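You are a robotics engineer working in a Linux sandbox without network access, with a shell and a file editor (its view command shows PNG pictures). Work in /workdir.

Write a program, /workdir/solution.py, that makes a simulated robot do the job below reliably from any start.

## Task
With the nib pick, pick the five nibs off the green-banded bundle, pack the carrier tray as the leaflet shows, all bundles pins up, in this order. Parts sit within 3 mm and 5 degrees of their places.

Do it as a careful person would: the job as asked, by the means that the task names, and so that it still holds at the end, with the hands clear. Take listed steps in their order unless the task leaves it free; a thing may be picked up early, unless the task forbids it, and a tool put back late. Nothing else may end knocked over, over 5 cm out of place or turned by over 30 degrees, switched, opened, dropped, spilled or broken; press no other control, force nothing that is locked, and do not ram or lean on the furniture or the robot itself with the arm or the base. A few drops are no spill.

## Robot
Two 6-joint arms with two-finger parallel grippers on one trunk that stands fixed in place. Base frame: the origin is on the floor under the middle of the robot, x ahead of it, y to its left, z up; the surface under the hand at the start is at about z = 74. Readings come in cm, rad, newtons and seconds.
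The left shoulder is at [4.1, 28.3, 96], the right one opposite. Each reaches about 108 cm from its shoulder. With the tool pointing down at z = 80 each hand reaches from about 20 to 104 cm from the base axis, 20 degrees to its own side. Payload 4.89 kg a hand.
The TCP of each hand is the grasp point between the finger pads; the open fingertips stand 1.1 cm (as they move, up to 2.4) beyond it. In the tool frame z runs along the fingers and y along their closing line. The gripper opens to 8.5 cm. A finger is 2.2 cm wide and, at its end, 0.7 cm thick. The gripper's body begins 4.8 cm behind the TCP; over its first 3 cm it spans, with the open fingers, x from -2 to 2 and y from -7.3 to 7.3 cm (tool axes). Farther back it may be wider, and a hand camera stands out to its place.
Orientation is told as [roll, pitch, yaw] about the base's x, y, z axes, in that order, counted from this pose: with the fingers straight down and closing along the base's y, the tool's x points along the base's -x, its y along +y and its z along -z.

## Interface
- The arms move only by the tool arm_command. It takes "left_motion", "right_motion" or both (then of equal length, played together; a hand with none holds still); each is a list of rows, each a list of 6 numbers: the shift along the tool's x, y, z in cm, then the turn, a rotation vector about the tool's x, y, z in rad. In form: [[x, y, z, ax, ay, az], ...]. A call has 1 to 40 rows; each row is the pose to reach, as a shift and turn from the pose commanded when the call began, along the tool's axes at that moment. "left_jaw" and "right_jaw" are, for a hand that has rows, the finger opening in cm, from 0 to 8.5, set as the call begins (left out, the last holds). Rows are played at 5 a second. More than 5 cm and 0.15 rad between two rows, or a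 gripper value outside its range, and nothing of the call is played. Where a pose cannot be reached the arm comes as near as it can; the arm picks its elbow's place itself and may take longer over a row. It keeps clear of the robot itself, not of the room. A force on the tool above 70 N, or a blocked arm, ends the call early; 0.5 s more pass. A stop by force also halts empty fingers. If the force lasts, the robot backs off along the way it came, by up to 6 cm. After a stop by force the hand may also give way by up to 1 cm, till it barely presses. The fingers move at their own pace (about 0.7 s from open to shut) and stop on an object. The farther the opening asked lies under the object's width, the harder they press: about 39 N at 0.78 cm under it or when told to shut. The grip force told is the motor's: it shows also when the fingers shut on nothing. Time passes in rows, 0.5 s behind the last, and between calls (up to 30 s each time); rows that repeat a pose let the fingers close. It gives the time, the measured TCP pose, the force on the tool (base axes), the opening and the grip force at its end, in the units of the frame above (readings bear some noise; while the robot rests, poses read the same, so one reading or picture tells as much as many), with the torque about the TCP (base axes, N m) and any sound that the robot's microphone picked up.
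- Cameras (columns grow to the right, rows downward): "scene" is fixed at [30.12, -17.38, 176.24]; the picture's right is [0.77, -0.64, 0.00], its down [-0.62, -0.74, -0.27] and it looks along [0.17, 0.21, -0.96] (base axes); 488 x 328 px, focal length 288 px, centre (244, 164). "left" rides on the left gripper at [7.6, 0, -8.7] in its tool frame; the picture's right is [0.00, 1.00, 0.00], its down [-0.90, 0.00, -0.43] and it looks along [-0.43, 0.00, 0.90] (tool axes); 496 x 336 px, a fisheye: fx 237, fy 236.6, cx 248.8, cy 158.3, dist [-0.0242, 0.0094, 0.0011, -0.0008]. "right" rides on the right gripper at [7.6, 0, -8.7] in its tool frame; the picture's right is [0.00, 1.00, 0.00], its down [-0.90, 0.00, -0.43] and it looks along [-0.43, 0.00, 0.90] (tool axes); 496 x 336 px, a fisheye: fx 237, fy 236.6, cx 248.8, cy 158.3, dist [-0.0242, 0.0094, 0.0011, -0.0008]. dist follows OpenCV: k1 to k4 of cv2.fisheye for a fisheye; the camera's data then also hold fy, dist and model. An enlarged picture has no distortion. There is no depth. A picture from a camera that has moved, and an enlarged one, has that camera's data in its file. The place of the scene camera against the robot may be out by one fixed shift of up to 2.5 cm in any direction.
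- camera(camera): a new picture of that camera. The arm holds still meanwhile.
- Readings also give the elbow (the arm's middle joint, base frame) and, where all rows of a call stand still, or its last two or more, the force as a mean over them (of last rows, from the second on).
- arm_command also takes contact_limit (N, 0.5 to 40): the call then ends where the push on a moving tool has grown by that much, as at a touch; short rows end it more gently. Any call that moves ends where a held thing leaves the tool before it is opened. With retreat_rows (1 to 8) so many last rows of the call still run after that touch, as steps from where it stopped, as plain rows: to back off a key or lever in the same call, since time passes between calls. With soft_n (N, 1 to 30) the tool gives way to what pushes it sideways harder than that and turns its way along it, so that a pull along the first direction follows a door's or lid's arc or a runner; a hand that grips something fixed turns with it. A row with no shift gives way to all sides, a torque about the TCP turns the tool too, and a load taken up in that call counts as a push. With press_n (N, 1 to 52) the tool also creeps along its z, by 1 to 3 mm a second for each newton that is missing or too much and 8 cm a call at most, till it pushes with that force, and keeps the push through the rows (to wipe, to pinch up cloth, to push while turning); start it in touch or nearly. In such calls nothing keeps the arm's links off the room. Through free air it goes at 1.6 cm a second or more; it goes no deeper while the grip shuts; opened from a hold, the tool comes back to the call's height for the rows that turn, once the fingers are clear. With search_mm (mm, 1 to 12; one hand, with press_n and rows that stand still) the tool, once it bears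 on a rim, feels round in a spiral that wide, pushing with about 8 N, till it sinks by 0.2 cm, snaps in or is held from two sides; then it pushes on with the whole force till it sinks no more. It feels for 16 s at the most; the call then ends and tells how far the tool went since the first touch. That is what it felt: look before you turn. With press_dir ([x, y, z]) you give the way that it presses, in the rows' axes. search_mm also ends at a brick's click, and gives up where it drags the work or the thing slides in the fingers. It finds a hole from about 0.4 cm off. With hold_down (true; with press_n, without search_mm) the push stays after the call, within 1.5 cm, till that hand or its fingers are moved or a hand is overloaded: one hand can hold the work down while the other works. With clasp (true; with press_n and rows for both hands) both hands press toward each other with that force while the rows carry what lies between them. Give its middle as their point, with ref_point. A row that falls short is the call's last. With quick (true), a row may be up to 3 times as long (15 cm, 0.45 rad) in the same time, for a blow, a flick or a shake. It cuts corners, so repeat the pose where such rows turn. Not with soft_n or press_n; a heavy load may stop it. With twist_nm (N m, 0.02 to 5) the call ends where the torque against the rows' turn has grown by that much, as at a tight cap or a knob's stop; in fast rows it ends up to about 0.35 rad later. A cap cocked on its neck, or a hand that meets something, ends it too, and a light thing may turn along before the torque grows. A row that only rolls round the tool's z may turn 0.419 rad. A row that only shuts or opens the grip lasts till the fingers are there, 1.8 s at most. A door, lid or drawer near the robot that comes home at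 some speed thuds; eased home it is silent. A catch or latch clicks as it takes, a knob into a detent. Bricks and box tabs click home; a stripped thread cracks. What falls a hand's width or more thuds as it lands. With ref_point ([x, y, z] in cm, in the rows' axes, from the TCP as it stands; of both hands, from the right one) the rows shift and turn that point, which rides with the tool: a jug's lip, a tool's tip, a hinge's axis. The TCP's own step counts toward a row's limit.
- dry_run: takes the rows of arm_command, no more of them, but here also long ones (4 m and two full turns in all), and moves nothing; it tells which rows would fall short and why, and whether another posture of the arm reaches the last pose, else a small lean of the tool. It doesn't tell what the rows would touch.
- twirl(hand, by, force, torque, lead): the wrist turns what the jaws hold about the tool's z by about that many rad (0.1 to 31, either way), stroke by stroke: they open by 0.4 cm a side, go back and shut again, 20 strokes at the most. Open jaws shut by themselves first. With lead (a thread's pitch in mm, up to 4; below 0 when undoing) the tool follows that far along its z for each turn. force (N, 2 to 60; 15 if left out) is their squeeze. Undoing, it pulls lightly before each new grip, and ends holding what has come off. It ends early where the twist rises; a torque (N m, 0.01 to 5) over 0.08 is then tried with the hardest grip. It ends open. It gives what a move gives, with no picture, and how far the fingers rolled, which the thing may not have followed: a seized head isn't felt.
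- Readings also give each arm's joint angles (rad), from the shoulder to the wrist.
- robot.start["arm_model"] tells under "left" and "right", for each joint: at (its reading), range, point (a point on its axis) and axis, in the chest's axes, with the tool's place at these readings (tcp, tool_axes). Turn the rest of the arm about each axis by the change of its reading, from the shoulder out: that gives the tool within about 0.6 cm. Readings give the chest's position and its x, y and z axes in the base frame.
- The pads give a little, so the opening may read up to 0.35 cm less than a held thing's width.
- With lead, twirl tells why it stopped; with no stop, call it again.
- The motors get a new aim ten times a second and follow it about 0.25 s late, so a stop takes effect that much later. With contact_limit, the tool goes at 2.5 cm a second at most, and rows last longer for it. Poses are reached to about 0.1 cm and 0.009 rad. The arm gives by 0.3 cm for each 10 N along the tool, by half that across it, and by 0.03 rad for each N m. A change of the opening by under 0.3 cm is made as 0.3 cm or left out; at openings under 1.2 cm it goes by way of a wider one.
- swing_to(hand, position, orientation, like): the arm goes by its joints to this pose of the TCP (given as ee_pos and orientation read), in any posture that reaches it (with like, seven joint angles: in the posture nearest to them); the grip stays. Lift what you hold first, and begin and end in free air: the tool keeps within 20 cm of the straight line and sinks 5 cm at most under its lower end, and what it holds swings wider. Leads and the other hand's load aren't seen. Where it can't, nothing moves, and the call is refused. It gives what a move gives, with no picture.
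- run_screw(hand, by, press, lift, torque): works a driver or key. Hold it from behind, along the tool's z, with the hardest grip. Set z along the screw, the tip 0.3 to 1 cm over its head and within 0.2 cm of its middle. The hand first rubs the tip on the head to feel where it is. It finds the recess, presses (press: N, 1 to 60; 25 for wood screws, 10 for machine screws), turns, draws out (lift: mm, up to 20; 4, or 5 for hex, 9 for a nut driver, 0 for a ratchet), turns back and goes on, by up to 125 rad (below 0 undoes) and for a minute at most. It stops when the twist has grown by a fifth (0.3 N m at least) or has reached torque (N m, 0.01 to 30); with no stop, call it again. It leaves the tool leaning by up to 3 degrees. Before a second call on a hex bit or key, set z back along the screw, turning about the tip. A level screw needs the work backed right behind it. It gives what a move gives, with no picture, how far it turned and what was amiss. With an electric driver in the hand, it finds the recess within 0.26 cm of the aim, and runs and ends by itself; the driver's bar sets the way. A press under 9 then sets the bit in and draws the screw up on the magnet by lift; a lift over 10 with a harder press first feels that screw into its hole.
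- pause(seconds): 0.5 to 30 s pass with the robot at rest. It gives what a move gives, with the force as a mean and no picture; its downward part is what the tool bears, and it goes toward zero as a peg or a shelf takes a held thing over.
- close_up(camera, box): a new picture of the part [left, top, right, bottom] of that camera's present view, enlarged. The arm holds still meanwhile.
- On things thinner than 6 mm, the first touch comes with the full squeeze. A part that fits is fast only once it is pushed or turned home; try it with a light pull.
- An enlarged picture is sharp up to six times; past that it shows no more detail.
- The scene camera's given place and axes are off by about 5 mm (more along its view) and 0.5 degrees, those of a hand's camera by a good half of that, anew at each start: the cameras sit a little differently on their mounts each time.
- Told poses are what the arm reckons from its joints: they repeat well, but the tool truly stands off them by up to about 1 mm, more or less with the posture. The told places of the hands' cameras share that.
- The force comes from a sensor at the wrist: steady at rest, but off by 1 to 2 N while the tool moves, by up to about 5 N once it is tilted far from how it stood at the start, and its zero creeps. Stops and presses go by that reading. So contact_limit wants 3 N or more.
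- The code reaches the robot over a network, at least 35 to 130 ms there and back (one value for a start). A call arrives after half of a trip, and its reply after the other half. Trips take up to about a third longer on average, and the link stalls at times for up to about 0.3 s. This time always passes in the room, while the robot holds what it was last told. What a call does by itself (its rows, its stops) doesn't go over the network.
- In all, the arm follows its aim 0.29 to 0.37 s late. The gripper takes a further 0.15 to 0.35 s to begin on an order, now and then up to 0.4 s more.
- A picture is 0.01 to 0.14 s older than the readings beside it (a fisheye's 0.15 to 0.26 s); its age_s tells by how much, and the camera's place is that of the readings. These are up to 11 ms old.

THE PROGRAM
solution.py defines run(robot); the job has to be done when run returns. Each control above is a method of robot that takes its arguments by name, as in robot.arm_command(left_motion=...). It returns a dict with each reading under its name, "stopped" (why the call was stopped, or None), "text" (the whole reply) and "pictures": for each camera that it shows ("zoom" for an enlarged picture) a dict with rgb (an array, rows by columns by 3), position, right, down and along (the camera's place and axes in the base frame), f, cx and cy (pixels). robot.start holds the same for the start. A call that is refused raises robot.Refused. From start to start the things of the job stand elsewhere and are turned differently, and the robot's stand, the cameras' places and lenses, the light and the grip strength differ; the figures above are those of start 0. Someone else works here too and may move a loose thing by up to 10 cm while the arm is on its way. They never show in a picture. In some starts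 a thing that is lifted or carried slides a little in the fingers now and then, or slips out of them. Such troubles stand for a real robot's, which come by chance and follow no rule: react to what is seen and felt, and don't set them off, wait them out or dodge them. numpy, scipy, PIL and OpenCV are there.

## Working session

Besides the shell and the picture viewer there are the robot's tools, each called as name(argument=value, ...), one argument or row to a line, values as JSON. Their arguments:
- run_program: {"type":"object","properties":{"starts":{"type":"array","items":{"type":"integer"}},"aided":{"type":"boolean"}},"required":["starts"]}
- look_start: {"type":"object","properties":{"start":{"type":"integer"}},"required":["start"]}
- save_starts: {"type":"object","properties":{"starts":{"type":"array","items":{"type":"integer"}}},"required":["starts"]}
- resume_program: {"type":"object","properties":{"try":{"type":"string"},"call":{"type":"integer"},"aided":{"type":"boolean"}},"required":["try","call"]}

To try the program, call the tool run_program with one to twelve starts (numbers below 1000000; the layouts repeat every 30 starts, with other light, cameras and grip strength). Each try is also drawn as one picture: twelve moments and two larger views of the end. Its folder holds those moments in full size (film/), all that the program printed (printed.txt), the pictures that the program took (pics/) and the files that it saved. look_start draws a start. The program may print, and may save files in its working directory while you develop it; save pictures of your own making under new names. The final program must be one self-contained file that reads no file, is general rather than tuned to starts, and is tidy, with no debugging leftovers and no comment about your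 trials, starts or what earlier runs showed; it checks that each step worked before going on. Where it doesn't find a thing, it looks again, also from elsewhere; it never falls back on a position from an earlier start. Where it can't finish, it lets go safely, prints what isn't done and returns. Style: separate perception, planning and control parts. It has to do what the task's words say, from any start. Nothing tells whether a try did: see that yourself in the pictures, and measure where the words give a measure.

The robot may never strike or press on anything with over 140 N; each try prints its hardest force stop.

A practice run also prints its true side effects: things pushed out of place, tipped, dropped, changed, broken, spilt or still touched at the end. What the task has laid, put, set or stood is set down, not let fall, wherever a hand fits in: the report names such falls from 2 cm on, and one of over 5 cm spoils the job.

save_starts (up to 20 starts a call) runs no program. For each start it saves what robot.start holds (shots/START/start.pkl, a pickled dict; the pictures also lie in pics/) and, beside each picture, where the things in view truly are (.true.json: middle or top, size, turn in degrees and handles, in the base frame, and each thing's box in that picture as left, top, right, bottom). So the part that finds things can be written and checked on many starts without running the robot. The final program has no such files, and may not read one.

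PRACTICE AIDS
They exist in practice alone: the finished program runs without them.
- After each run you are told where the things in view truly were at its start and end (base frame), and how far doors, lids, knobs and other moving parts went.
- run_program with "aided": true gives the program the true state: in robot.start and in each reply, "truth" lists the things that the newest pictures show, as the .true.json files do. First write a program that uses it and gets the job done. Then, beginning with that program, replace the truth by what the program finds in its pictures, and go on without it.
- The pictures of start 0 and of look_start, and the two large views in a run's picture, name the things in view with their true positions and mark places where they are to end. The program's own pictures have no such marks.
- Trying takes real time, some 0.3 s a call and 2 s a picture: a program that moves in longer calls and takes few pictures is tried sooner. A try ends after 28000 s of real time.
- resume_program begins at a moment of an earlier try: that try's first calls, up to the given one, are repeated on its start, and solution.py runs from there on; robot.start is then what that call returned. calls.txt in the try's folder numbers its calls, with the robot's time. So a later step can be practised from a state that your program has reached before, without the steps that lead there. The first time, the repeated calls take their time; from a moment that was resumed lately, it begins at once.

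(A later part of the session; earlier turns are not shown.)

```bash
cd /workdir && cat src/m_ctl.py src/n_scout.py
```

```text
# ----------------------------------------------------------- control: a hand

class Hand:
    """One arm with its gripper and camera; takes poses in the base frame."""

    ROW_CM, ROW_RAD, ROWS = 4.5, 0.14, 40

    def __init__(self, robot, name, bench):
        self.robot, self.name, self.bench, self.partner = robot, name, bench, None
        start = robot.start
        self.arm = ArmModel(start["arm_model"][name], np.array(start["chest position"], float))
        self.correction = np.zeros(6)
        self.load, self.held, self.width = None, None, 0.0  # the thing in the fingers, its pose in the tool frame, its width
        self.note(start)
        self.aim, self.jaw = self.pose, None
        self.lens = start["pictures"].get(name) or robot.camera(camera=name)["pictures"][name]
        self.mounts = [self.pose.inverse() @ camera_pose(self.lens)]

    def note(self, reply):
        get = lambda key: np.array(reply[f"{self.name}_{key}"], float)
        self.pose = Pose(get("ee_pos"), Rotation.from_euler("xyz", get("orientation")).as_matrix() @ TOOL_DOWN)
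        self.joints = get("joint angles")[ArmModel.USED]
        self.force, self.gap = get("force"), float(get("finger_gap"))
        if self.load:
            self.load.pose = self.pose @ self.held

    def play(self, poses, jaw=None, touching=False, **options):
        """Goes through the poses, one per row; tells why it was stopped, or None."""
        poses = list(poses)
        while poses:
            rows = [self.aim.twist_to(pose) for pose in poses[:self.ROWS]]
            rows = list(itertools.takewhile(lambda row: np.linalg.norm(row[3:]) < 2.0, rows))
            orders = {f"{self.name}_motion": [row.tolist() for row in rows]}
            if jaw is not None and jaw != self.jaw:
                self.jaw = orders[f"{self.name}_jaw"] = float(jaw)
            reply = self.robot.arm_command(**orders, **options)
            self.note(reply)
            self.partner.note(reply)
            self.aim, poses = poses[len(rows) - 1], poses[len(rows):]
            miss = self.aim.twist_to(self.pose)
            off, askew = (0, 0) if touching else np.linalg.norm(miss.reshape(2, 3), axis=1)
            stopped = reply["stopped"] or ("fell short" if off > 0.8 or askew > 0.05 else None)
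            log_reply(self, reply, stopped, miss)
            if stopped:
                self.aim = self.pose
            elif not poses:
                # Rows count from the robot's own aim, which shows only in where the arm settles.
                self.aim = Pose((self.pose if off > 0.09 else self.aim).p, (self.pose if askew > 0.007 else self.aim).R)
            self.feel_load()
            self.partner.feel_load()
            if stopped:
                return stopped
        return None

    def feel_load(self):
        if self.load and self.gap < min(0.6 * self.width, self.width - 0.22):
            thing, self.load = self.load, None
            raise thing.missing(f"the {thing.kind} slipped out of the {self.name} hand")

    def line(self, goal, step=ROW_CM, start=None):
        start = start or self.aim
        twist = start.twist_to(goal)
        count = max(1, int(np.ceil(max(np.linalg.norm(twist[:3]) / step, np.linalg.norm(twist[3:]) / self.ROW_RAD))))
        return [start.blend(goal, (i + 1) / count) for i in range(count)]

    def follow(self, way, step=ROW_CM, rest=2, **options):
        poses = [self.aim]
        for goal in way:
            if np.abs(poses[-1].twist_to(goal)).max() > 1e-6:
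                poses += self.line(goal, step, poses[-1])
        return self.play(poses[1:] + poses[-1:] * max(rest, len(poses) < 2), **options)

    def move(self, goal, **options):
        return self.follow([goal], **options)

    def shift(self, by, **options):
        return self.move(self.arm.within(self.aim.shifted(by)), **options)

    def set_jaw(self, opening):
        return self.play([self.aim] * 5, jaw=opening, touching=True)

    def fly(self, goal, jaw=None):
        """Goes briskly above the things, and slowly, feeling for a touch, where it sinks among them."""
        way = way_over(self.arm, self.bench, self.aim, self.joints, goal, self.cloud())
        sinks = way[-1].p[2] > goal.p[2] + 0.5
        stopped = self.follow(way + [goal] * (not sinks), step=3.0 if self.load else self.ROW_CM, rest=1 if sinks else 2, jaw=jaw)
        if sinks and not stopped:
            stopped = self.move(goal, step=0.5, contact_limit=12)
        if stopped:
            raise Trouble(f"the {self.name} hand was stopped on its way: {stopped}")

    def park(self):
        spot = Pose([42, 43 * SIDE[self.name], 108], tool_axes(0))
        if apart(self.pose.p, spot.p) > 1:
            self.fly(spot)

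    def travel(self, goal, jaw=None):
        """Goes over everything to a pose, with the other hand out of the way unless that holds something."""
        if not self.partner.load:
            self.partner.park()
        self.fly(goal, None if self.load else jaw)

    def creep(self, goal, limit):
        """Moves slowly toward a pose unless a push of `limit` N stops it; tells how far from the pose it is."""
        self.move(goal, step=0.5, contact_limit=limit, touching=True)
        return np.linalg.norm(self.pose.p - goal.p)

    def lower(self, goal, limit, mouth=0.0):
        """Lowers the tool till it bears on something, slowest near `goal` and the height `mouth`; tells how far above `goal` it is."""
        heights = [self.aim.p[2] - goal.p[2]]
        while heights[-1] > -0.8:
            heights.append(heights[-1] - (0.12 if -0.8 < heights[-1] - mouth < 0.8 or heights[-1] < 0.8 else 0.5))
        level, shares = self.aim.shifted(-UP * heights[0]), np.interp(heights, [mouth + 0.5, max(heights[0], mouth + 0.6)], [0, 1])
        way = [goal.blend(level, share).shifted(UP * height) for height, share in zip(heights, shares)]
        self.play(way[1:], contact_limit=limit, touching=True)
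        return self.pose.p[2] - goal.p[2]

    def insert(self, goal, fit):
        """Lowers the load into a narrow seat; where it lands on the mouth, tries a little to each side."""
        height = self.lower(goal, fit.push, fit.mouth)
        for eighths in (0, 4, 2, 6, 1, 5, 3, 7):
            log("inserted", round(height, 2))
            if not fit.sunk < height < fit.mouth + 0.8:
                break
            aside = goal.shifted(heading(goal.yaw + eighths * np.pi / 4) * fit.play * (1.3 if eighths % 2 else 1))
            self.follow([self.aim.shifted(UP * 0.7), aside.shifted(UP * (height + 0.7))], step=0.4, touching=True)
            height = self.lower(aside, fit.push, height)
        return height

    def grip(self, thing):
        self.width = grip_width(thing, self.pose)
        self.set_jaw(0.0)
        log("gap", self.gap)
        if abs(self.gap - self.width) > min(0.45, 0.75 * self.width):
            self.let_go()
            raise thing.missing(f"the fingers did not close on the {thing.kind}")
        self.load, self.held, thing.seat = thing, centred(thing.kind, self.pose.inverse() @ thing.pose), None

    def let_go(self, play=WIDE):
        """Opens the fingers and draws them back."""
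        self.load = None
        self.set_jaw(self.width + play)
        self.move(backed(self.aim, 2.5), step=1.0, rest=0, touching=True)
        self.move(self.arm.within(backed(self.aim, STAND_OFF - 2.5)), step=2.0, touching=True)

    def cloud(self):
        """Points all over the gripper and its load, in the tool frame."""
        own = gripper_cloud(round(self.gap, 1))
        return np.vstack([own, self.held(self.load.cloud())]) if self.load else own

    def mount(self):
        """The told place of the camera on the tool."""
        return Pose(np.mean([m.p for m in self.mounts], axis=0),
                    Rotation.from_matrix([m.R for m in self.mounts]).mean().as_matrix())

    def zoom(self, point, width):
        """An enlarged picture, about `width` cm wide, round a point."""
        lens = self.lens
        sight = (self.pose @ self.mount()).nudged(self.correction).local(point)
        aside = np.hypot(*sight[:2]) + 1e-9
        centre = np.array([lens["cx"], lens["cy"]]) + lens["f"] * sight[:2] / aside * np.arctan2(aside, sight[2])
        size = np.array(lens["rgb"].shape[1::-1])
        half = np.clip(lens["f"] * np.arctan(width / 2 / np.linalg.norm(sight)), 25, size.min() / 2)
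        centre = np.clip(centre, half, size - half)
        reply = self.robot.close_up(camera=self.name, box=np.r_[centre - half, centre + half].tolist())
        view = View(reply["pictures"]["zoom"], self.correction)
        self.mounts.append(self.pose.inverse() @ view.told)
        view.tool = view.told @ self.mount().inverse()
        slack = 0.1 if self.correction.any() else 0.6
        view.blocked = view.silhouette(map(view.tool, gripper_solids(self.gap)), view.focal * slack / 11)
        log_view(self, view)
        return view

    def panorama(self):
        return self.zoom(self.pose(CAMERA_AT + CAMERA_AXIS * 50), 200)


# ----------------------------------------------------------- control: looking

class Scout:
    """Looks for things with the hands' cameras and keeps the bench up to date."""

    CENTRE, HALF = np.array([75.0, 0.0]), np.array([45.0, 65.0])
    COUNTS = {"tray": 1, "bundle": 8, "green bundle": 1, "pick": 1, "divider": 4, "hood": 1}
    SPOT_SIZES = {"bundle": (3.0, 2.1), "green bundle": (3.0, 2.1), "pick": (5.5, 1.4), "divider": (8.5, 7.0)}
    ROUND = [{"lean": 0.4, "pitch": -0.35}, {"pitch": 0.2}, {"lean": -0.4, "pitch": -0.35}]
    CALIBRATION = [{}, {"roll": 1.5}, {"roll": -1.5}, {"lean": 0.5}, {"lean": -0.5}]

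    def __init__(self, hands, bench):
        self.hands, self.bench = hands, bench
        self.panoramas, self.spots, self.overviews = [], [], 0

    def survey(self):
        self.overview()
        for hand in self.hands.values():
            self.find("tray")
            if not hand.correction.any():
                self.calibrate(hand)
        for kind in ("hood", "pick", "bundle", "green bundle", "divider"):
            self.find(kind)
        self.bench.add_fixtures()

    def overview(self):
        """Wide pictures from high up: they show the bins, the backdrop, and pale spots worth a closer look."""
        bench, shift = self.bench, (0, 5, -5)[self.overviews % 3]
        self.panoramas, self.overviews = [], self.overviews + 1
        for hand in self.hands.values():
            for x in (56, 78):
                hand.travel(Pose([x + shift, 22 * SIDE[hand.name] + shift, 114], tool_axes(0)), jaw=8.5)
                self.panoramas.append(hand.panorama())
        bins, self.rough_tray = bins_and_tray(self.panoramas, self.CENTRE, self.HALF)
        if not bench.all("bin"):
            if len(bins) < 2:
                raise Trouble("the two bins are not in sight")
            for pose in bins:
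                bench.add("bin", pose)
            bench.front = min(pose.p[0] for pose in bins) - BIN_HALF[0] - 1
        top, pale = pale_shares(self.panoramas, self.CENTRE, self.HALF, bench.front)
        bench.backdrop = backdrop_foot(top, (pale > 0) & (top.points[..., 0] > bench.front + 32))
        self.spots = pale_spots(top, (pale >= 0.5) & ~bench.in_container(top.points) & (bench.before_backdrop(top.points) > 0.5))

    def calibrate(self, hand):
        """Finds how the hand's camera sits, from views of the tray."""
        tray = self.bench.one("tray")
        yaw, views = bearing(tray.pose.p - hand.arm.points[0]), []
        stations = [(np.zeros(3), options) for options in self.CALIBRATION]
        for shift, options in stations + [(heading(yaw + np.pi / 2) * side * 9, {}) for side in (-1, 1)]:
            tool = vantage(hand.arm, self.bench, tray.pose.p + shift, 29, yaw, 0.0, **options)
            if tool:
                hand.travel(tool, jaw=8.5)
                views.append(hand.zoom(tray.pose.p, 28))
        correction, pose, errors = calibrate(views, tray.pose, hand.correction)
        log("calibrated", hand.name, correction, pose.p, errors)
        if np.sum(errors < 0.06) < max(4, len(views) - 1):
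            raise tray.missing("the views of the tray do not agree")
        hand.correction = correction
        self.bench.update(tray, pose)

    def hand_for(self, point):
        """The hand that reaches a point best; one that is already out is preferred, and one with a load is not sent away."""
        merit = lambda hand: hand.arm.slack(point) + 6 * (hand.pose.p[0] > 43) + 1000 * bool(hand.load)
        return max(self.hands.values(), key=merit)

    def look(self, point, width=30, hand=None, **slant):
        """A picture of a place from above, or None where no hand gets there."""
        hand = hand or self.hand_for(point)
        tool = vantage(hand.arm, self.bench, point, 0.93 * width, **slant)
        if tool is None:
            return None
        hand.travel(tool, jaw=8.5)
        view = hand.zoom(point, width)
        if hand.load and hand.load.kind != "hood":
            view.blocked |= view.silhouette(hand.load.solids(), 4)
        return view

    def likely_places(self, kind):
        bench = self.bench
        if kind == "tray":
            return [self.rough_tray.p] if self.rough_tray else []
        if kind == "hood":
            seen = [pose.p for view in self.panoramas for pose in knobs(view, self.CENTRE, self.HALF)
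                    if bench.before_backdrop(pose.p) > 3 and not bench.in_container(pose.p)]
            return sorted(seen, key=lambda point: -sum(apart(point, other) < 4 for other in seen) + abs(point[1]) / 100)[:4]
        unlike = lambda spot: np.abs(np.sort(spot[1])[::-1] - self.SPOT_SIZES[kind]).sum() + abs(spot[0].p[1]) / 30
        containers = [thing.pose.p for thing in bench.all("bin")] if kind == "bundle" else []
        return containers + [pose.p for pose, _ in sorted(self.spots, key=unlike)[:3]]

    def places(self, kind, last_seen):
        """Where to look, and with what sideways lean: likely places first, then the whole bench."""
        if last_seen:
            shifts = [np.zeros(3)] + [heading(k * np.pi / 2) * 8 for k in range(4)]
            yield from ((point + shift, 0.0) for shift in shifts for point in last_seen)
            if any(hand.load for hand in self.hands.values()):
                return
            self.overview()
        likely = self.likely_places(kind)
        if kind == "divider" and likely:
            yield from ((likely[0] + [dx, 0, 0], 0.0) for dx in (0, 8, -8))
        yield from ((point, lean) for lean in (0.0, 0.3, -0.3) for point in likely)
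        for y, x in itertools.product((0, 18, -18, 36, -36), (10, 26, 42)):
            yield np.array([self.bench.front + x, self.bench.middle_line() + y, TABLE]), 0.0

    def find(self, kind):
        """Looks till every thing of a kind is accounted for."""
        bench, count = self.bench, self.COUNTS[kind]
        complete = lambda: sum(not thing.lost for thing in bench.all(kind)) >= count
        if complete():
            return
        last_seen = [thing.middle for thing in bench.all(kind) if thing.lost]
        for point, lean in self.places(kind, last_seen):
            point = np.array([max(point[0], bench.front + 5), point[1], TABLE + 2])
            view = self.look(point, 24 if kind in ("pick", "green bundle") else 30, lean=lean)
            if view is None:
                continue
            for thing in bench.all("bin"):
                if apart(thing.pose.p, point) < 1:
                    thing.pose = refit("bin", view, thing.pose, bench.floor) or thing.pose
            seen = [Thing(kind, pose) for pose in detect(kind, view, point, 12, bench.floor)]
            if last_seen and kind in SEARCHES:
                seen = self.look_round(kind, point, view, list(filter(bench.is_new, seen)))
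            for thing in seen:
                bench.register(thing, count)
            log("looked for", kind, point, lean, [(thing.middle.round(1).tolist(), int(thing.askew)) for thing in bench.all(kind) if not thing.lost and (thing.askew or apart(thing.middle, point) < 18)])
            if complete():
                return
        raise Trouble(f"a {kind} cannot be found")

    def look_round(self, kind, point, view, level):
        """Sees from three more sides whether things that seem to lie level do so, and finds those that lie askew."""
        point = np.array([*level[0].middle[:2], point[2]]) if level else point
        views = [view] + list(filter(None, (self.look(point, 27, **slant) for slant in self.ROUND)))
        leaning = [Thing(kind, pose, askew=True) for pose in fallen(kind, views, point, 12)] if len(views) > 2 else []
        log_round(kind, level, leaning)
        return [next((other for other in level if other.is_like(thing, 0.6, 0.2)), thing) for thing in leaning] + level

    def find_lost(self):
        for kind in self.COUNTS:
            if any(thing.lost for thing in self.bench.all(kind)):
                self.find(kind)

    def screens(self, view, thing):
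        """The pixels in which loads and packed things may hide a thing."""
        loads = [hand.load for hand in self.hands.values() if hand.load]
        others = [other for other in self.bench.things if other is not thing and other.kind != "hood"
                  and (other in loads or other.seat and other.kind in BUNDLES)]
        return view.silhouette([solid for other in others for solid in other.solids()], 3)

    def confirm(self, view, thing):
        """Updates a resting thing from a close view."""
        pose = view and refit(thing.kind, view, thing.pose, self.bench.floor, self.screens(view, thing), bool(thing.seat))
        if pose is None:
            raise thing.missing(f"the {thing.kind} is not where it was")
        log_change(thing, pose)
        self.bench.update(thing, pose)

    def check(self, hand, thing):
        """Takes a picture of a resting thing from where the hand is, and updates it."""
        self.confirm(hand.zoom(thing.middle + UP * 3 * (thing.kind == "tray"), 11 if thing.kind in BUNDLES else 26), thing)

    def check_load(self, hand):
        """Takes a picture of the thing in the fingers, and updates how it sits there."""
        thing = hand.load
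        view = hand.zoom(thing.middle, 9 if thing.kind in BUNDLES else 14 if thing.kind == "pick" else 24)
        held = refit_held(thing.kind, view, hand.held)
        if held is None:
            raise Trouble(f"the {thing.kind} does not show where it should be in the {hand.name} hand")
        log_change(thing, view.tool @ held)
        hand.held, thing.pose = held, view.tool @ held
```

```bash
cd /workdir && cat src/a_geom.py src/b_parts.py; cat tmp/lib.py tmp/t3.py tmp/tf.py tmp/debug_head.py
```

```text
import collections
import contextlib
import copy
import functools
import itertools

import numpy as np
import cv2
from scipy import ndimage
from scipy.optimize import least_squares
from scipy.spatial.transform import Rotation

HANDS = ("left", "right")
OTHER = {"left": "right", "right": "left"}
SIDE = {"left": 1.0, "right": -1.0}
UP = np.array([0.0, 0.0, 1.0])
TABLE = 74.0
HALF_TURN = np.diag([1.0, -1.0, -1.0])
TOOL_DOWN = np.diag([-1.0, 1.0, -1.0])
CAMERA_AT = np.array([7.6, 0.0, -8.7])
CAMERA_AXIS = np.array([-0.43, 0.0, 0.903])


class Trouble(Exception):
    """A step did not work."""


# ---------------------------------------------------------------- geometry

def unit(v):
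    v = np.asarray(v, float)
    return v / np.linalg.norm(v)


def turn(vector):
    return Rotation.from_rotvec(vector).as_matrix()


def turn_vector(matrix):
    return Rotation.from_matrix(matrix).as_rotvec()


def levelling(axis):
    """The least rotation that makes a direction level."""
    return turn(unit(np.cross(UP, axis)) * np.arcsin(axis[2]))


def about_z(angle):
    return turn([0.0, 0.0, angle])


def heading(angle):
    return np.array([np.cos(angle), np.sin(angle), 0.0])


def bearing(v):
    return float(np.arctan2(v[1], v[0]))


def wrap(angle, period=2 * np.pi):
    return (angle + period / 2) % period - period / 2


class Pose:
    """A rigid frame: origin p and axes R (as columns)."""

    def __init__(self, p=(0.0, 0.0, 0.0), R=None):
        self.p = np.array(p, float)
        self.R = np.eye(3) if R is None else np.array(R, float)

    def __matmul__(self, other):
        return Pose(self.p + self.R @ other.p, self.R @ other.R)

    def __call__(self, points):
        return np.asarray(points, float) @ self.R.T + self.p

    def inverse(self):
        return Pose(-self.R.T @ self.p, self.R.T)

    def local(self, points):
        return (np.asarray(points, float) - self.p) @ self.R

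    def shifted(self, shift):
        return Pose(self.p + shift, self.R)

    def nudged(self, twist):
        """The frame after a shift and a turn along its own axes."""
        return self @ Pose(twist[:3], turn(twist[3:]))

    def twist_to(self, other):
        step = self.inverse() @ other
        return np.r_[step.p, turn_vector(step.R)]

    def blend(self, other, share):
        return self.nudged(self.twist_to(other) * share)

    @property
    def yaw(self):
        return bearing(self.R[:, 0])


def upright(pose):
    """Whether a frame's z points up: a bundle's pins, or a divider's slots."""
    return pose.R[2, 2] > 0.7


def lying(pose):
    return abs(pose.R[2, 2]) < 0.7


def apart(a, b):
    """The level distance between two points."""
    return float(np.hypot(a[0] - b[0], a[1] - b[1]))


def pose_distance(a, b):
    """How far two poses lie apart, with 0.1 rad counted as 1 cm."""
    return float(np.linalg.norm(a.twist_to(b) * [1, 1, 1, 10, 10, 10]))


def axes_along(z, y):
    return np.column_stack([np.cross(y, z), y, z])


def tool_axes(yaw, pitch=0.0):
    """Tool pointing down, camera looking toward `yaw`; pitch > 0 swings the fingers that way."""
    return about_z(yaw) @ turn([0.0, -pitch, 0.0]) @ TOOL_DOWN


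# ------------------------------------------------------------------- shapes

def box(half_x, half_y, low, high, x=0.0, y=0.0):
    return np.array([[x + sx * half_x, y + sy * half_y, z]
                     for z in (low, high) for sx in (-1, 1) for sy in (-1, 1)])


def ring(radius, z, count=24):
    angles = np.arange(count) * 2 * np.pi / count
    return np.column_stack([radius * np.cos(angles), radius * np.sin(angles), np.full(count, z)])


def cylinder(radius, low, high):
    return np.vstack([ring(radius, low), ring(radius, high)])


def rounded(half_x, half_y, radius, z):
    return np.vstack([ring(radius, z, 16) + [sx * (half_x - radius), sy * (half_y - radius), 0]
                      for sx in (-1, 1) for sy in (-1, 1)])


def fingertip(gap):
    """How far the fingertips stand beyond the TCP at an opening."""
    return -3.29 + np.sqrt(32.5 - (gap / 2 - 0.6) ** 2)


def gripper_solids(gap):
    """Fingers, links and palm as convex solids in the tool frame."""
    half, tip, knuckle = gap / 2, fingertip(gap), 6.3 + gap / 7.5
    finger = [(half, tip), (half + 0.7, tip), (half + 1.25, tip - 0.7), (half + 1.25, tip - 4.1), (half, tip - 4.1)]
    links = [(half - 0.05, tip - 3.9), (half + 3.1, tip - 4.3), (knuckle, -6.5), (knuckle, -9.3), (0.2, -8.0)]
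    palm = [(0, -4.8), (2.0, -4.9), (4.1, -8.0), (0, -9.5)]
    return [np.array([[x, side * y, z] for y, z in profile for x in (-depth, depth)])
            for profile, depth in ((finger, 1.1), (links, 1.9), (palm, 2.0)) for side in (-1, 1)]


TRAY_PARTS = [box(7.95, 7.95, 0, 2.85), box(8.4, 8.4, 2.85, 3.23), box(7.86, 7.86, 3.23, 4.35)]
TRAY_FLOOR, TRAY_RIM, TRAY_LEDGE, CELL = 0.4, 4.35, 3.23, 5.0
BIN_HALF, BIN_RIM, BIN_FLOOR = np.array([9.55, 13.08]), 2.2, 0.3
BIN_PARTS = [np.vstack([rounded(*BIN_HALF, 3.0, 1.69), rounded(*BIN_HALF - 0.2, 2.8, BIN_RIM)])]

BAND, CORE, RIM, PINS = 2.95, 5.68, 6.0, 6.77
BUNDLES = ("bundle", "green bundle")
FIFTH = 2 * np.pi / 5
WEDGE = np.array([[0.24, 0], [1.65, -1.02], [1.81, -0.5], [1.86, 0], [1.81, 0.5], [1.65, 1.02]])
WEDGES = [np.column_stack([WEDGE, np.full(len(WEDGE), CORE)]) @ about_z(k * FIFTH).T for k in range(5)]

DIVIDER_HALF, DIVIDER_HEIGHT, DIVIDER_THICK, SLOT = 7.6, 3.8, 0.3, 2.5
DIVIDER_CORNERS = [(7.4, 0.0), (7.6, -0.4), (7.6, -3.4), (7.4, -3.8)]  # of one end, from the middle of the upper edge
PLATE = box(DIVIDER_HALF, DIVIDER_THICK / 2, -DIVIDER_HEIGHT / 2, DIVIDER_HEIGHT / 2)
RACK_FLOOR, RACK_PITCH = 0.4, 3.4

PICK_RADIUS, PICK_REST, NEEDLE = 0.55, 1.7, 6.45
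PICK_TAPE = cylinder(0.574, -4.74, 4.15)[:, [2, 0, 1]]
HOOD_HALF, HOOD_ROOF, KNOB_TOP = 8.35, 4.4, 6.5
KNOB = cylinder(1.27, 4.47, 6.3)
PICK_CONE = np.vstack([ring(0.475, 4.15), ring(0.406, 4.94), ring(0.208, 5.62)])[:, [2, 0, 1]]
RIM_OFFSET = 0.095
NIBS = np.array([heading(k * FIFTH) * 1.13 - UP * 0.14 for k in range(5)])
import glob,pickle,sys
sys.path.insert(0,'/workdir/tmp')
for _f in sorted(glob.glob('/workdir/src/[a-y]_*.py')): exec(compile(open(_f).read(),_f,'exec'))
np.set_printoptions(precision=3,suppress=True,linewidth=170)
def start(s): return pickle.load(open(f'/workdir/shots/{s}/start.pkl','rb'))
def models(s=0):
    d=start(s); return {h:ArmModel(d['arm_model'][h],np.array(d['chest position'])) for h in HANDS}
import builtins
DEBUG=True
def log(*a): print(*a)
def load(name):
    d=pickle.load(open(name if name.endswith('.pkl') else name+'.pkl','rb')); v=View.__new__(View); v.__dict__.update(d)
    v.rgb=(cv2.imdecode(d['rgb'],1) if d['rgb'].ndim<3 else d['rgb']).astype(np.float32); v.told=Pose(*d['told']); v.eye=Pose(*d['eye']); v.focal=float(np.ravel(v.focal)[0])
    v.blocked=np.unpackbits(d['blocked']).reshape(v.rgb.shape[:2])>0 if 'blocked' in d else np.zeros(v.rgb.shape[:2],bool)
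    if 'tool' in d: v.tool=Pose(*d['tool'])
    return v
def rectify(v,o,ex,ey,rx,ry,s,grid=1.0,gain=1.0):
    """plane picture with grid; x right, y down"""
    xs=np.arange(rx[0],rx[1],1/s); ys=np.arange(ry[0],ry[1],1/s)
    X,Y=np.meshgrid(xs,ys); P=np.asarray(o,float)+X[...,None]*np.asarray(ex,float)+Y[...,None]*np.asarray(ey,float)
    uv=v.project(P); im=v.sample(uv); im[~v.shows(uv,border=0)]//=3
    im=np.ascontiguousarray((255*np.clip(im/255,0,1)**(1/gain))[...,::-1]).astype(np.uint8)
    if grid:
        ov=im.copy()
        for g in np.arange(np.ceil(rx[0]/grid)*grid,rx[1],grid):
            c=int(round((g-rx[0])*s)); ov[:,c:c+1]=(0,255,0); cv2.putText(im,f'{g:g}',(c+1,10),0,.35,(0,255,255),1)
        for g in np.arange(np.ceil(ry[0]/grid)*grid,ry[1],grid):
            c=int(round((g-ry[0])*s)); ov[c:c+1]=(0,255,0); cv2.putText(im,f'{g:g}',(1,c-1),0,.35,(0,255,255),1)
        m=(ov!=im).any(2)&(ov==(0,255,0)).all(2); im[m]=(im[m]*.65+ov[m]*.35).astype(np.uint8)
    return im
from mont import mont
CAL0={'left':np.array([.1386,-.1768,-.2161,.0057,-.0104,-.0022]),'right':np.array([.0398,-.0779,-.5435,-.0007,-.0057,-.0026])}
def oldv(n,h): return View(pickle.load(open(n+'.pkl','rb')),CAL0[h])
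def draw(v,pts=(),edges=(),s=1):
    im=cv2.resize(np.ascontiguousarray(v.rgb[...,::-1]).astype(np.uint8),None,fx=s,fy=s,interpolation=cv2.INTER_CUBIC)
    for k,P in enumerate(pts):
        for u in v.project(np.atleast_2d(P)): cv2.circle(im,tuple(int(round(a)) for a in np.clip((u+.5)*s-.5,-9,9999)),1,[(0,0,255),(0,255,0),(255,0,255),(0,255,255),(255,255,0)][k%5],-1)
    for e in edges:
        for u in e.pixels: cv2.circle(im,tuple(int(round(a)) for a in (u+.5)*s-.5),1,(0,255,255),-1)
    return im
S12=[2,4,5,6,15,19,20,29]
def truth(d):
    T={}
    for t in pickle.load(open(d+'truth.pkl','rb')): T.setdefault(t['name'],[]).append(t)
    return T
def bgr(rgb): return np.ascontiguousarray(np.clip(rgb,0,255)[...,::-1]).astype(np.uint8)
def loadc(s,n):
    v=load(f'runs/012_start{s}/'+n); v.eye=v.told.nudged(pickle.load(open('tmp/cal12.pkl','rb'))[s,n.split('_')[0]]); return v
def bench_of(v):
    b=Bench()
    for kind,p,R,lost,seat,held in v.things:
        if kind=='rack': continue
        t=b.add(kind,Pose(p,R))
        if seat: t.seat=b.one('tray').pose.inverse()@t.pose
    b.front=min(t.pose.p[0] for t in b.all('bin'))-BIN_HALF[0]-1
    return b
import io,zlib
class _Un(pickle.Unpickler):
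    def persistent_load(self, pid): return {'none': lambda a: None, 'class': lambda a: globals()[a], 'array': lambda a: np.zeros(a, np.uint8)}[pid[0]](pid[1])
def job_at(run,call):
    f=open(f'/workdir/runs/{run}/states.pkl','rb')
    while True:
        n,b=pickle.load(f)
        if n==call: return _Un(io.BytesIO(zlib.decompress(b))).load()
def log_change(*a): pass
# offline planning check on the true layouts
import sys,time,json; sys.path.insert(0,'tmp')
from lib import *
def true_bench(s):
    seen={}
    for f in glob.glob(f'shots/{s}/pics/*.true.json'):
        J=json.load(open(f))
        for t in (J if isinstance(J,list) else J['things']): seen[(t['name'],tuple(t['centre']))]=t
    b=Bench(); T=list(seen.values()); pk=np.array([t for t in T if t['name']=='nib pick'][0]['centre'])
    for t in T:
        c=np.array(t['centre']); a=np.radians(t['yaw']); n=t['name']
        if 'bundle' in n:
            h=heading(a); b.add('green bundle' if 'green' in n else 'bundle', Pose(c-UP*3.39,about_z(a)) if t['tilt']==0 else Pose(c-h*3.39,np.column_stack([UP,np.cross(h,UP),h])))
        elif 'divider' in n: b.add('divider',Pose(c,about_z(a)@turn([np.radians(t['tilt']),0,0])))
        elif 'pick' in n: b.add('pick',Pose(c,about_z(np.pi/2))); b.add('rest',Pose([*c[:2],74],about_z(np.pi/2)))
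        else: b.add('tray' if 'tray' in n else 'hood',Pose([*c[:2],74],about_z(a)))
    for sg in (1,-1):
        C=np.array([t.middle for t in b.all('bundle') if (t.middle[1]-pk[1])*sg>0]); m=C.mean(0); d=C[C[:,1]>m[1]].mean(0)-m
        b.add('bin',Pose([*m[:2],74],about_z(bearing(d)-np.pi/2)))
    b.add('rack',Pose([pk[0]+24,pk[1]+30.2,74]))
    ys=np.arange(-70,70,.3); b.backdrop=(ys,np.where((ys>pk[1]-15)&(ys<pk[1]+27),pk[0]+38,500.)); b.front=pk[0]-6
    return b,pk
if __name__=='__main__':
  A=models(0); print(A['left'].stretch)
  for s in range(30):
    t0=time.time(); b,pk=true_bench(s); tray=b.one('tray'); g=b.one('green bundle'); o=[]
    o.append(len(workable_grasps(A['left'],b,g,leaning_grasps))); o.append(len(workable_grasps(A['right'],b,b.one('pick'),pick_grasps)))
    sl=tray_slack(A,b,tray.pose); mv=''
    if sl<0:
        goal=next(tray_moves(A,b,[g]),None); mv=None if goal is None else ((goal.p-tray.pose.p)[:2].tolist(),round(np.degrees(wrap(goal.yaw-tray.pose.yaw))),[len(workable_grasps(A[h],b,tray,wall_grasps)) for h in HANDS])
    dv=[]
    for d in b.all('divider'):
        G=[] if lying(d.pose) else workable_grasps(A['left'],b,d,functools.partial(divider_grasps,b)); dv.append(round(float(np.degrees(np.arccos(min(1,-G[0][0].R[2,2]))))) if G else None)
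    bn=[len(workable_grasps(A['left' if t.middle[1]>pk[1] else 'right'],b,t,functools.partial(top_grasps,tray) if upright(t.pose) else leaning_grasps)) for t in b.all('bundle')]
    G=workable_grasps(A['right'],b,b.one('hood'),knob_grasps)
    print(s,o,round(sl,1),mv,dv,bn,round(float(np.degrees(np.arccos(min(1,-G[0][0].R[2,2]))))) if G else None,round(time.time()-t0,1))
from lib import *
import lib,time; lib.log=lambda *a:None
S=pickle.load(open('tmp/sets.pkl','rb'))
MID={'bundle':[0,0,3.39],'green bundle':[0,0,3.39],'hood':[0,0,3.2]}
ims=[]
for i in map(int,sys.argv[1:]):
    d,kind,ns,T=S[i]; views=[load(f'{d}/v{n:03d}') for n in ns]; c=np.array([T['centre'][0]+2,T['centre'][1]-3,76.0])
    t=time.time(); F=fallen(kind,views,c,12); t=time.time()-t
    print(i,d[5:],kind,T['centre'],T['tilt'],'time',round(t,1))
    for _,p,s,sh in F[:3]: print('    ',round(s,2),round(sh,2),(p(MID.get(kind,[0,0,0]))-T['centre']).round(2),'tilt',np.degrees(np.arccos(p.R[2,2])).round())
    se=SEARCHES[kind]()
    for v in views[:3]:
        ims.append(cv2.resize(draw(v,[p(np.vstack([q.first for q in se.probes])) for _,p,s,sh in F[:2]],s=1),(400,400),interpolation=cv2.INTER_AREA))
cv2.imwrite('tmp/o.png',np.vstack([np.hstack(ims[i:i+3]) for i in range(0,len(ims),3)]))


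# debugging aids
import pickle, traceback, time
np.set_printoptions(precision=3, suppress=True, linewidth=170)
STATE = dict(t=0, calls=0, views=0, truth=[])
NAMES = {"bundle": "picked tube bundle", "green bundle": "green-banded bundle", "divider": "slotted divider", "pick": "nib pick", "hood": "dust hood", "tray": "carrier tray"}
import builtins
def log(*a):
    with open('log.txt', 'a') as f: builtins.print(f"[{STATE['t']:.0f} c{STATE['calls']} v{STATE['views']}]", *a, file=f)
def print(s):
    log(s); STATE['prints'] = STATE.get('prints', 0) + 1
    if STATE['prints'] < 5 or not s.startswith('Could'): builtins.print(f"[{STATE['t']:.0f} c{STATE['calls']}]", s)
def log_trace():
    tb = traceback.extract_tb(__import__("sys").exc_info()[2]); log("  at", " > ".join(f"{f.name}:{f.lineno}" for f in tb))
def log_reply(hand, reply, stopped, miss):
    STATE['t'] = reply['t']; STATE['calls'] += 1
    extra = [l for l in reply['text'].split('\n') if l and not l.startswith(('left_', 'right_', 'chest', 't:'))]
    if stopped or (extra and any(k in ' '.join(extra).lower() for k in ('sound', 'thud', 'click'))):
        log("   reply", hand.name, stopped and stopped.replace("the force on the tool changed by as much as was asked; the commanded pose now lies on the row's line, as far along as the tool got", "CONTACT"), miss[:3], hand.force, hand.gap, ' | '.join(extra)[:260] if stopped == 'fell short' or not stopped else [e for e in extra if 'ound' in e])
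def log_view(hand, v):
    STATE['calls'] += 1; STATE['views'] += 1
    d = dict(v.__dict__); d['rgb'] = cv2.imencode('.png', v.rgb.astype(np.uint8))[1]
    for k in ('told', 'eye', 'tool'): d[k] = (d[k].p, d[k].R)
    d['blocked'] = np.packbits(v.blocked); d['gap'] = hand.gap
    d['truth'] = STATE['truth'] = hand.robot.last.get('truth') or []
    d['things'] = [(t.kind, t.pose.p, t.pose.R, t.lost, t.seat is not None, t is hand.load) for t in hand.bench.things]
    d['held'] = (hand.held.p, hand.held.R) if hand.load else None
    pickle.dump(d, open(f"v{STATE['views']:03d}.pkl", 'wb'))
def log_change(thing, pose):
    tw = thing.pose.twist_to(pose); mid = pose([0, 0, 3.39]) if thing.kind in BUNDLES else pose.p
    T = [t for t in STATE['truth'] if t['name'] == NAMES[thing.kind]]; s = ''
    if T:
        t = min(T, key=lambda t: np.linalg.norm(np.array(t['centre']) - mid))
        s = f"vs truth {(mid - t['centre']).round(2)} yaw {np.degrees(pose.yaw):.1f}/{t['yaw']} tilt {np.degrees(np.arccos(min(1, abs(pose.R[2, 2])))):.1f}/{t.get('tilt')}"
    log("  seen", thing.kind, mid.round(2), "change", (pose.p - thing.pose.p).round(2), np.degrees(tw[3:]).round(1), s)
import io, zlib, base64
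class Packer(pickle.Pickler):
    def persistent_id(self, o):
        if isinstance(o, Spy) or isinstance(o, View): return ('none', '')
        if isinstance(o, type) and o.__module__ == Pose.__module__: return ('class', o.__name__)
        if isinstance(o, type) and issubclass(o, Exception): return ('none', '')
        if isinstance(o, np.ndarray) and o.ndim == 3 and o.size > 1e5: return ('array', o.shape)
class Unpacker(pickle.Unpickler):
    def persistent_load(self, pid): return {'none': lambda a: None, 'class': lambda a: globals()[a], 'array': lambda a: np.zeros(a, np.uint8)}[pid[0]](pid[1])
def snapshot():
    job = STATE.get('job')
    if job:
        f = io.BytesIO(); Packer(f).dump(job)
        with open('states.pkl', 'ab') as g: pickle.dump((STATE['calls'], zlib.compress(f.getvalue())), g)
class Spy:
    def __init__(self, robot): self._r, self.last = robot, {}
    def __getattr__(self, n):
        a = getattr(self._r, n)
        if n in ('close_up', 'camera', 'arm_command'):
            def f(**k):
                snapshot(); r = a(**k)
                if n != 'arm_command': self.last = r
                return r
            return f
        return a
SAVED = None
def experiment(job):
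    steps = job.steps()[1:]; job.steps = lambda: steps; STATE['job'] = None; job.run()
def run(robot):
    t0 = time.time(); robot = Spy(robot)
    if SAVED:
        job = Unpacker(io.BytesIO(zlib.decompress(base64.b64decode(SAVED)))).load()
        job.troubles = (Trouble, robot.Refused, ValueError); job.scout.panoramas = []
        for h in job.hands.values(): h.robot, h.jaw = robot, None
        experiment(job)
    else:
        job = STATE['job'] = Job(robot); job.run()
    print(f"real {round(time.time() - t0)} cpu {round(time.process_time())}")
def log_round(kind, level, leaning):
    def tell(t):
        mid = t.pose([0, 0, 3.39]) if kind in BUNDLES else t.pose([0, 0, 3.25]) if kind == 'hood' else t.pose.p
        T = [x for x in STATE['truth'] if x['name'] == NAMES[kind]]
        x = min(T, key=lambda x: np.linalg.norm(np.array(x['centre']) - mid)) if T else None
        return f"{mid.round(1)} t{np.degrees(np.arccos(np.clip(t.pose.R[2, 2], -1, 1))):.0f}" + (f" (err {np.linalg.norm(mid - x['centre']):.2f} t{x['tilt']})" if x else '')
    log("round", kind, "LEVEL", *map(tell, level), "STEREO", *map(tell, leaning[:3]))
```

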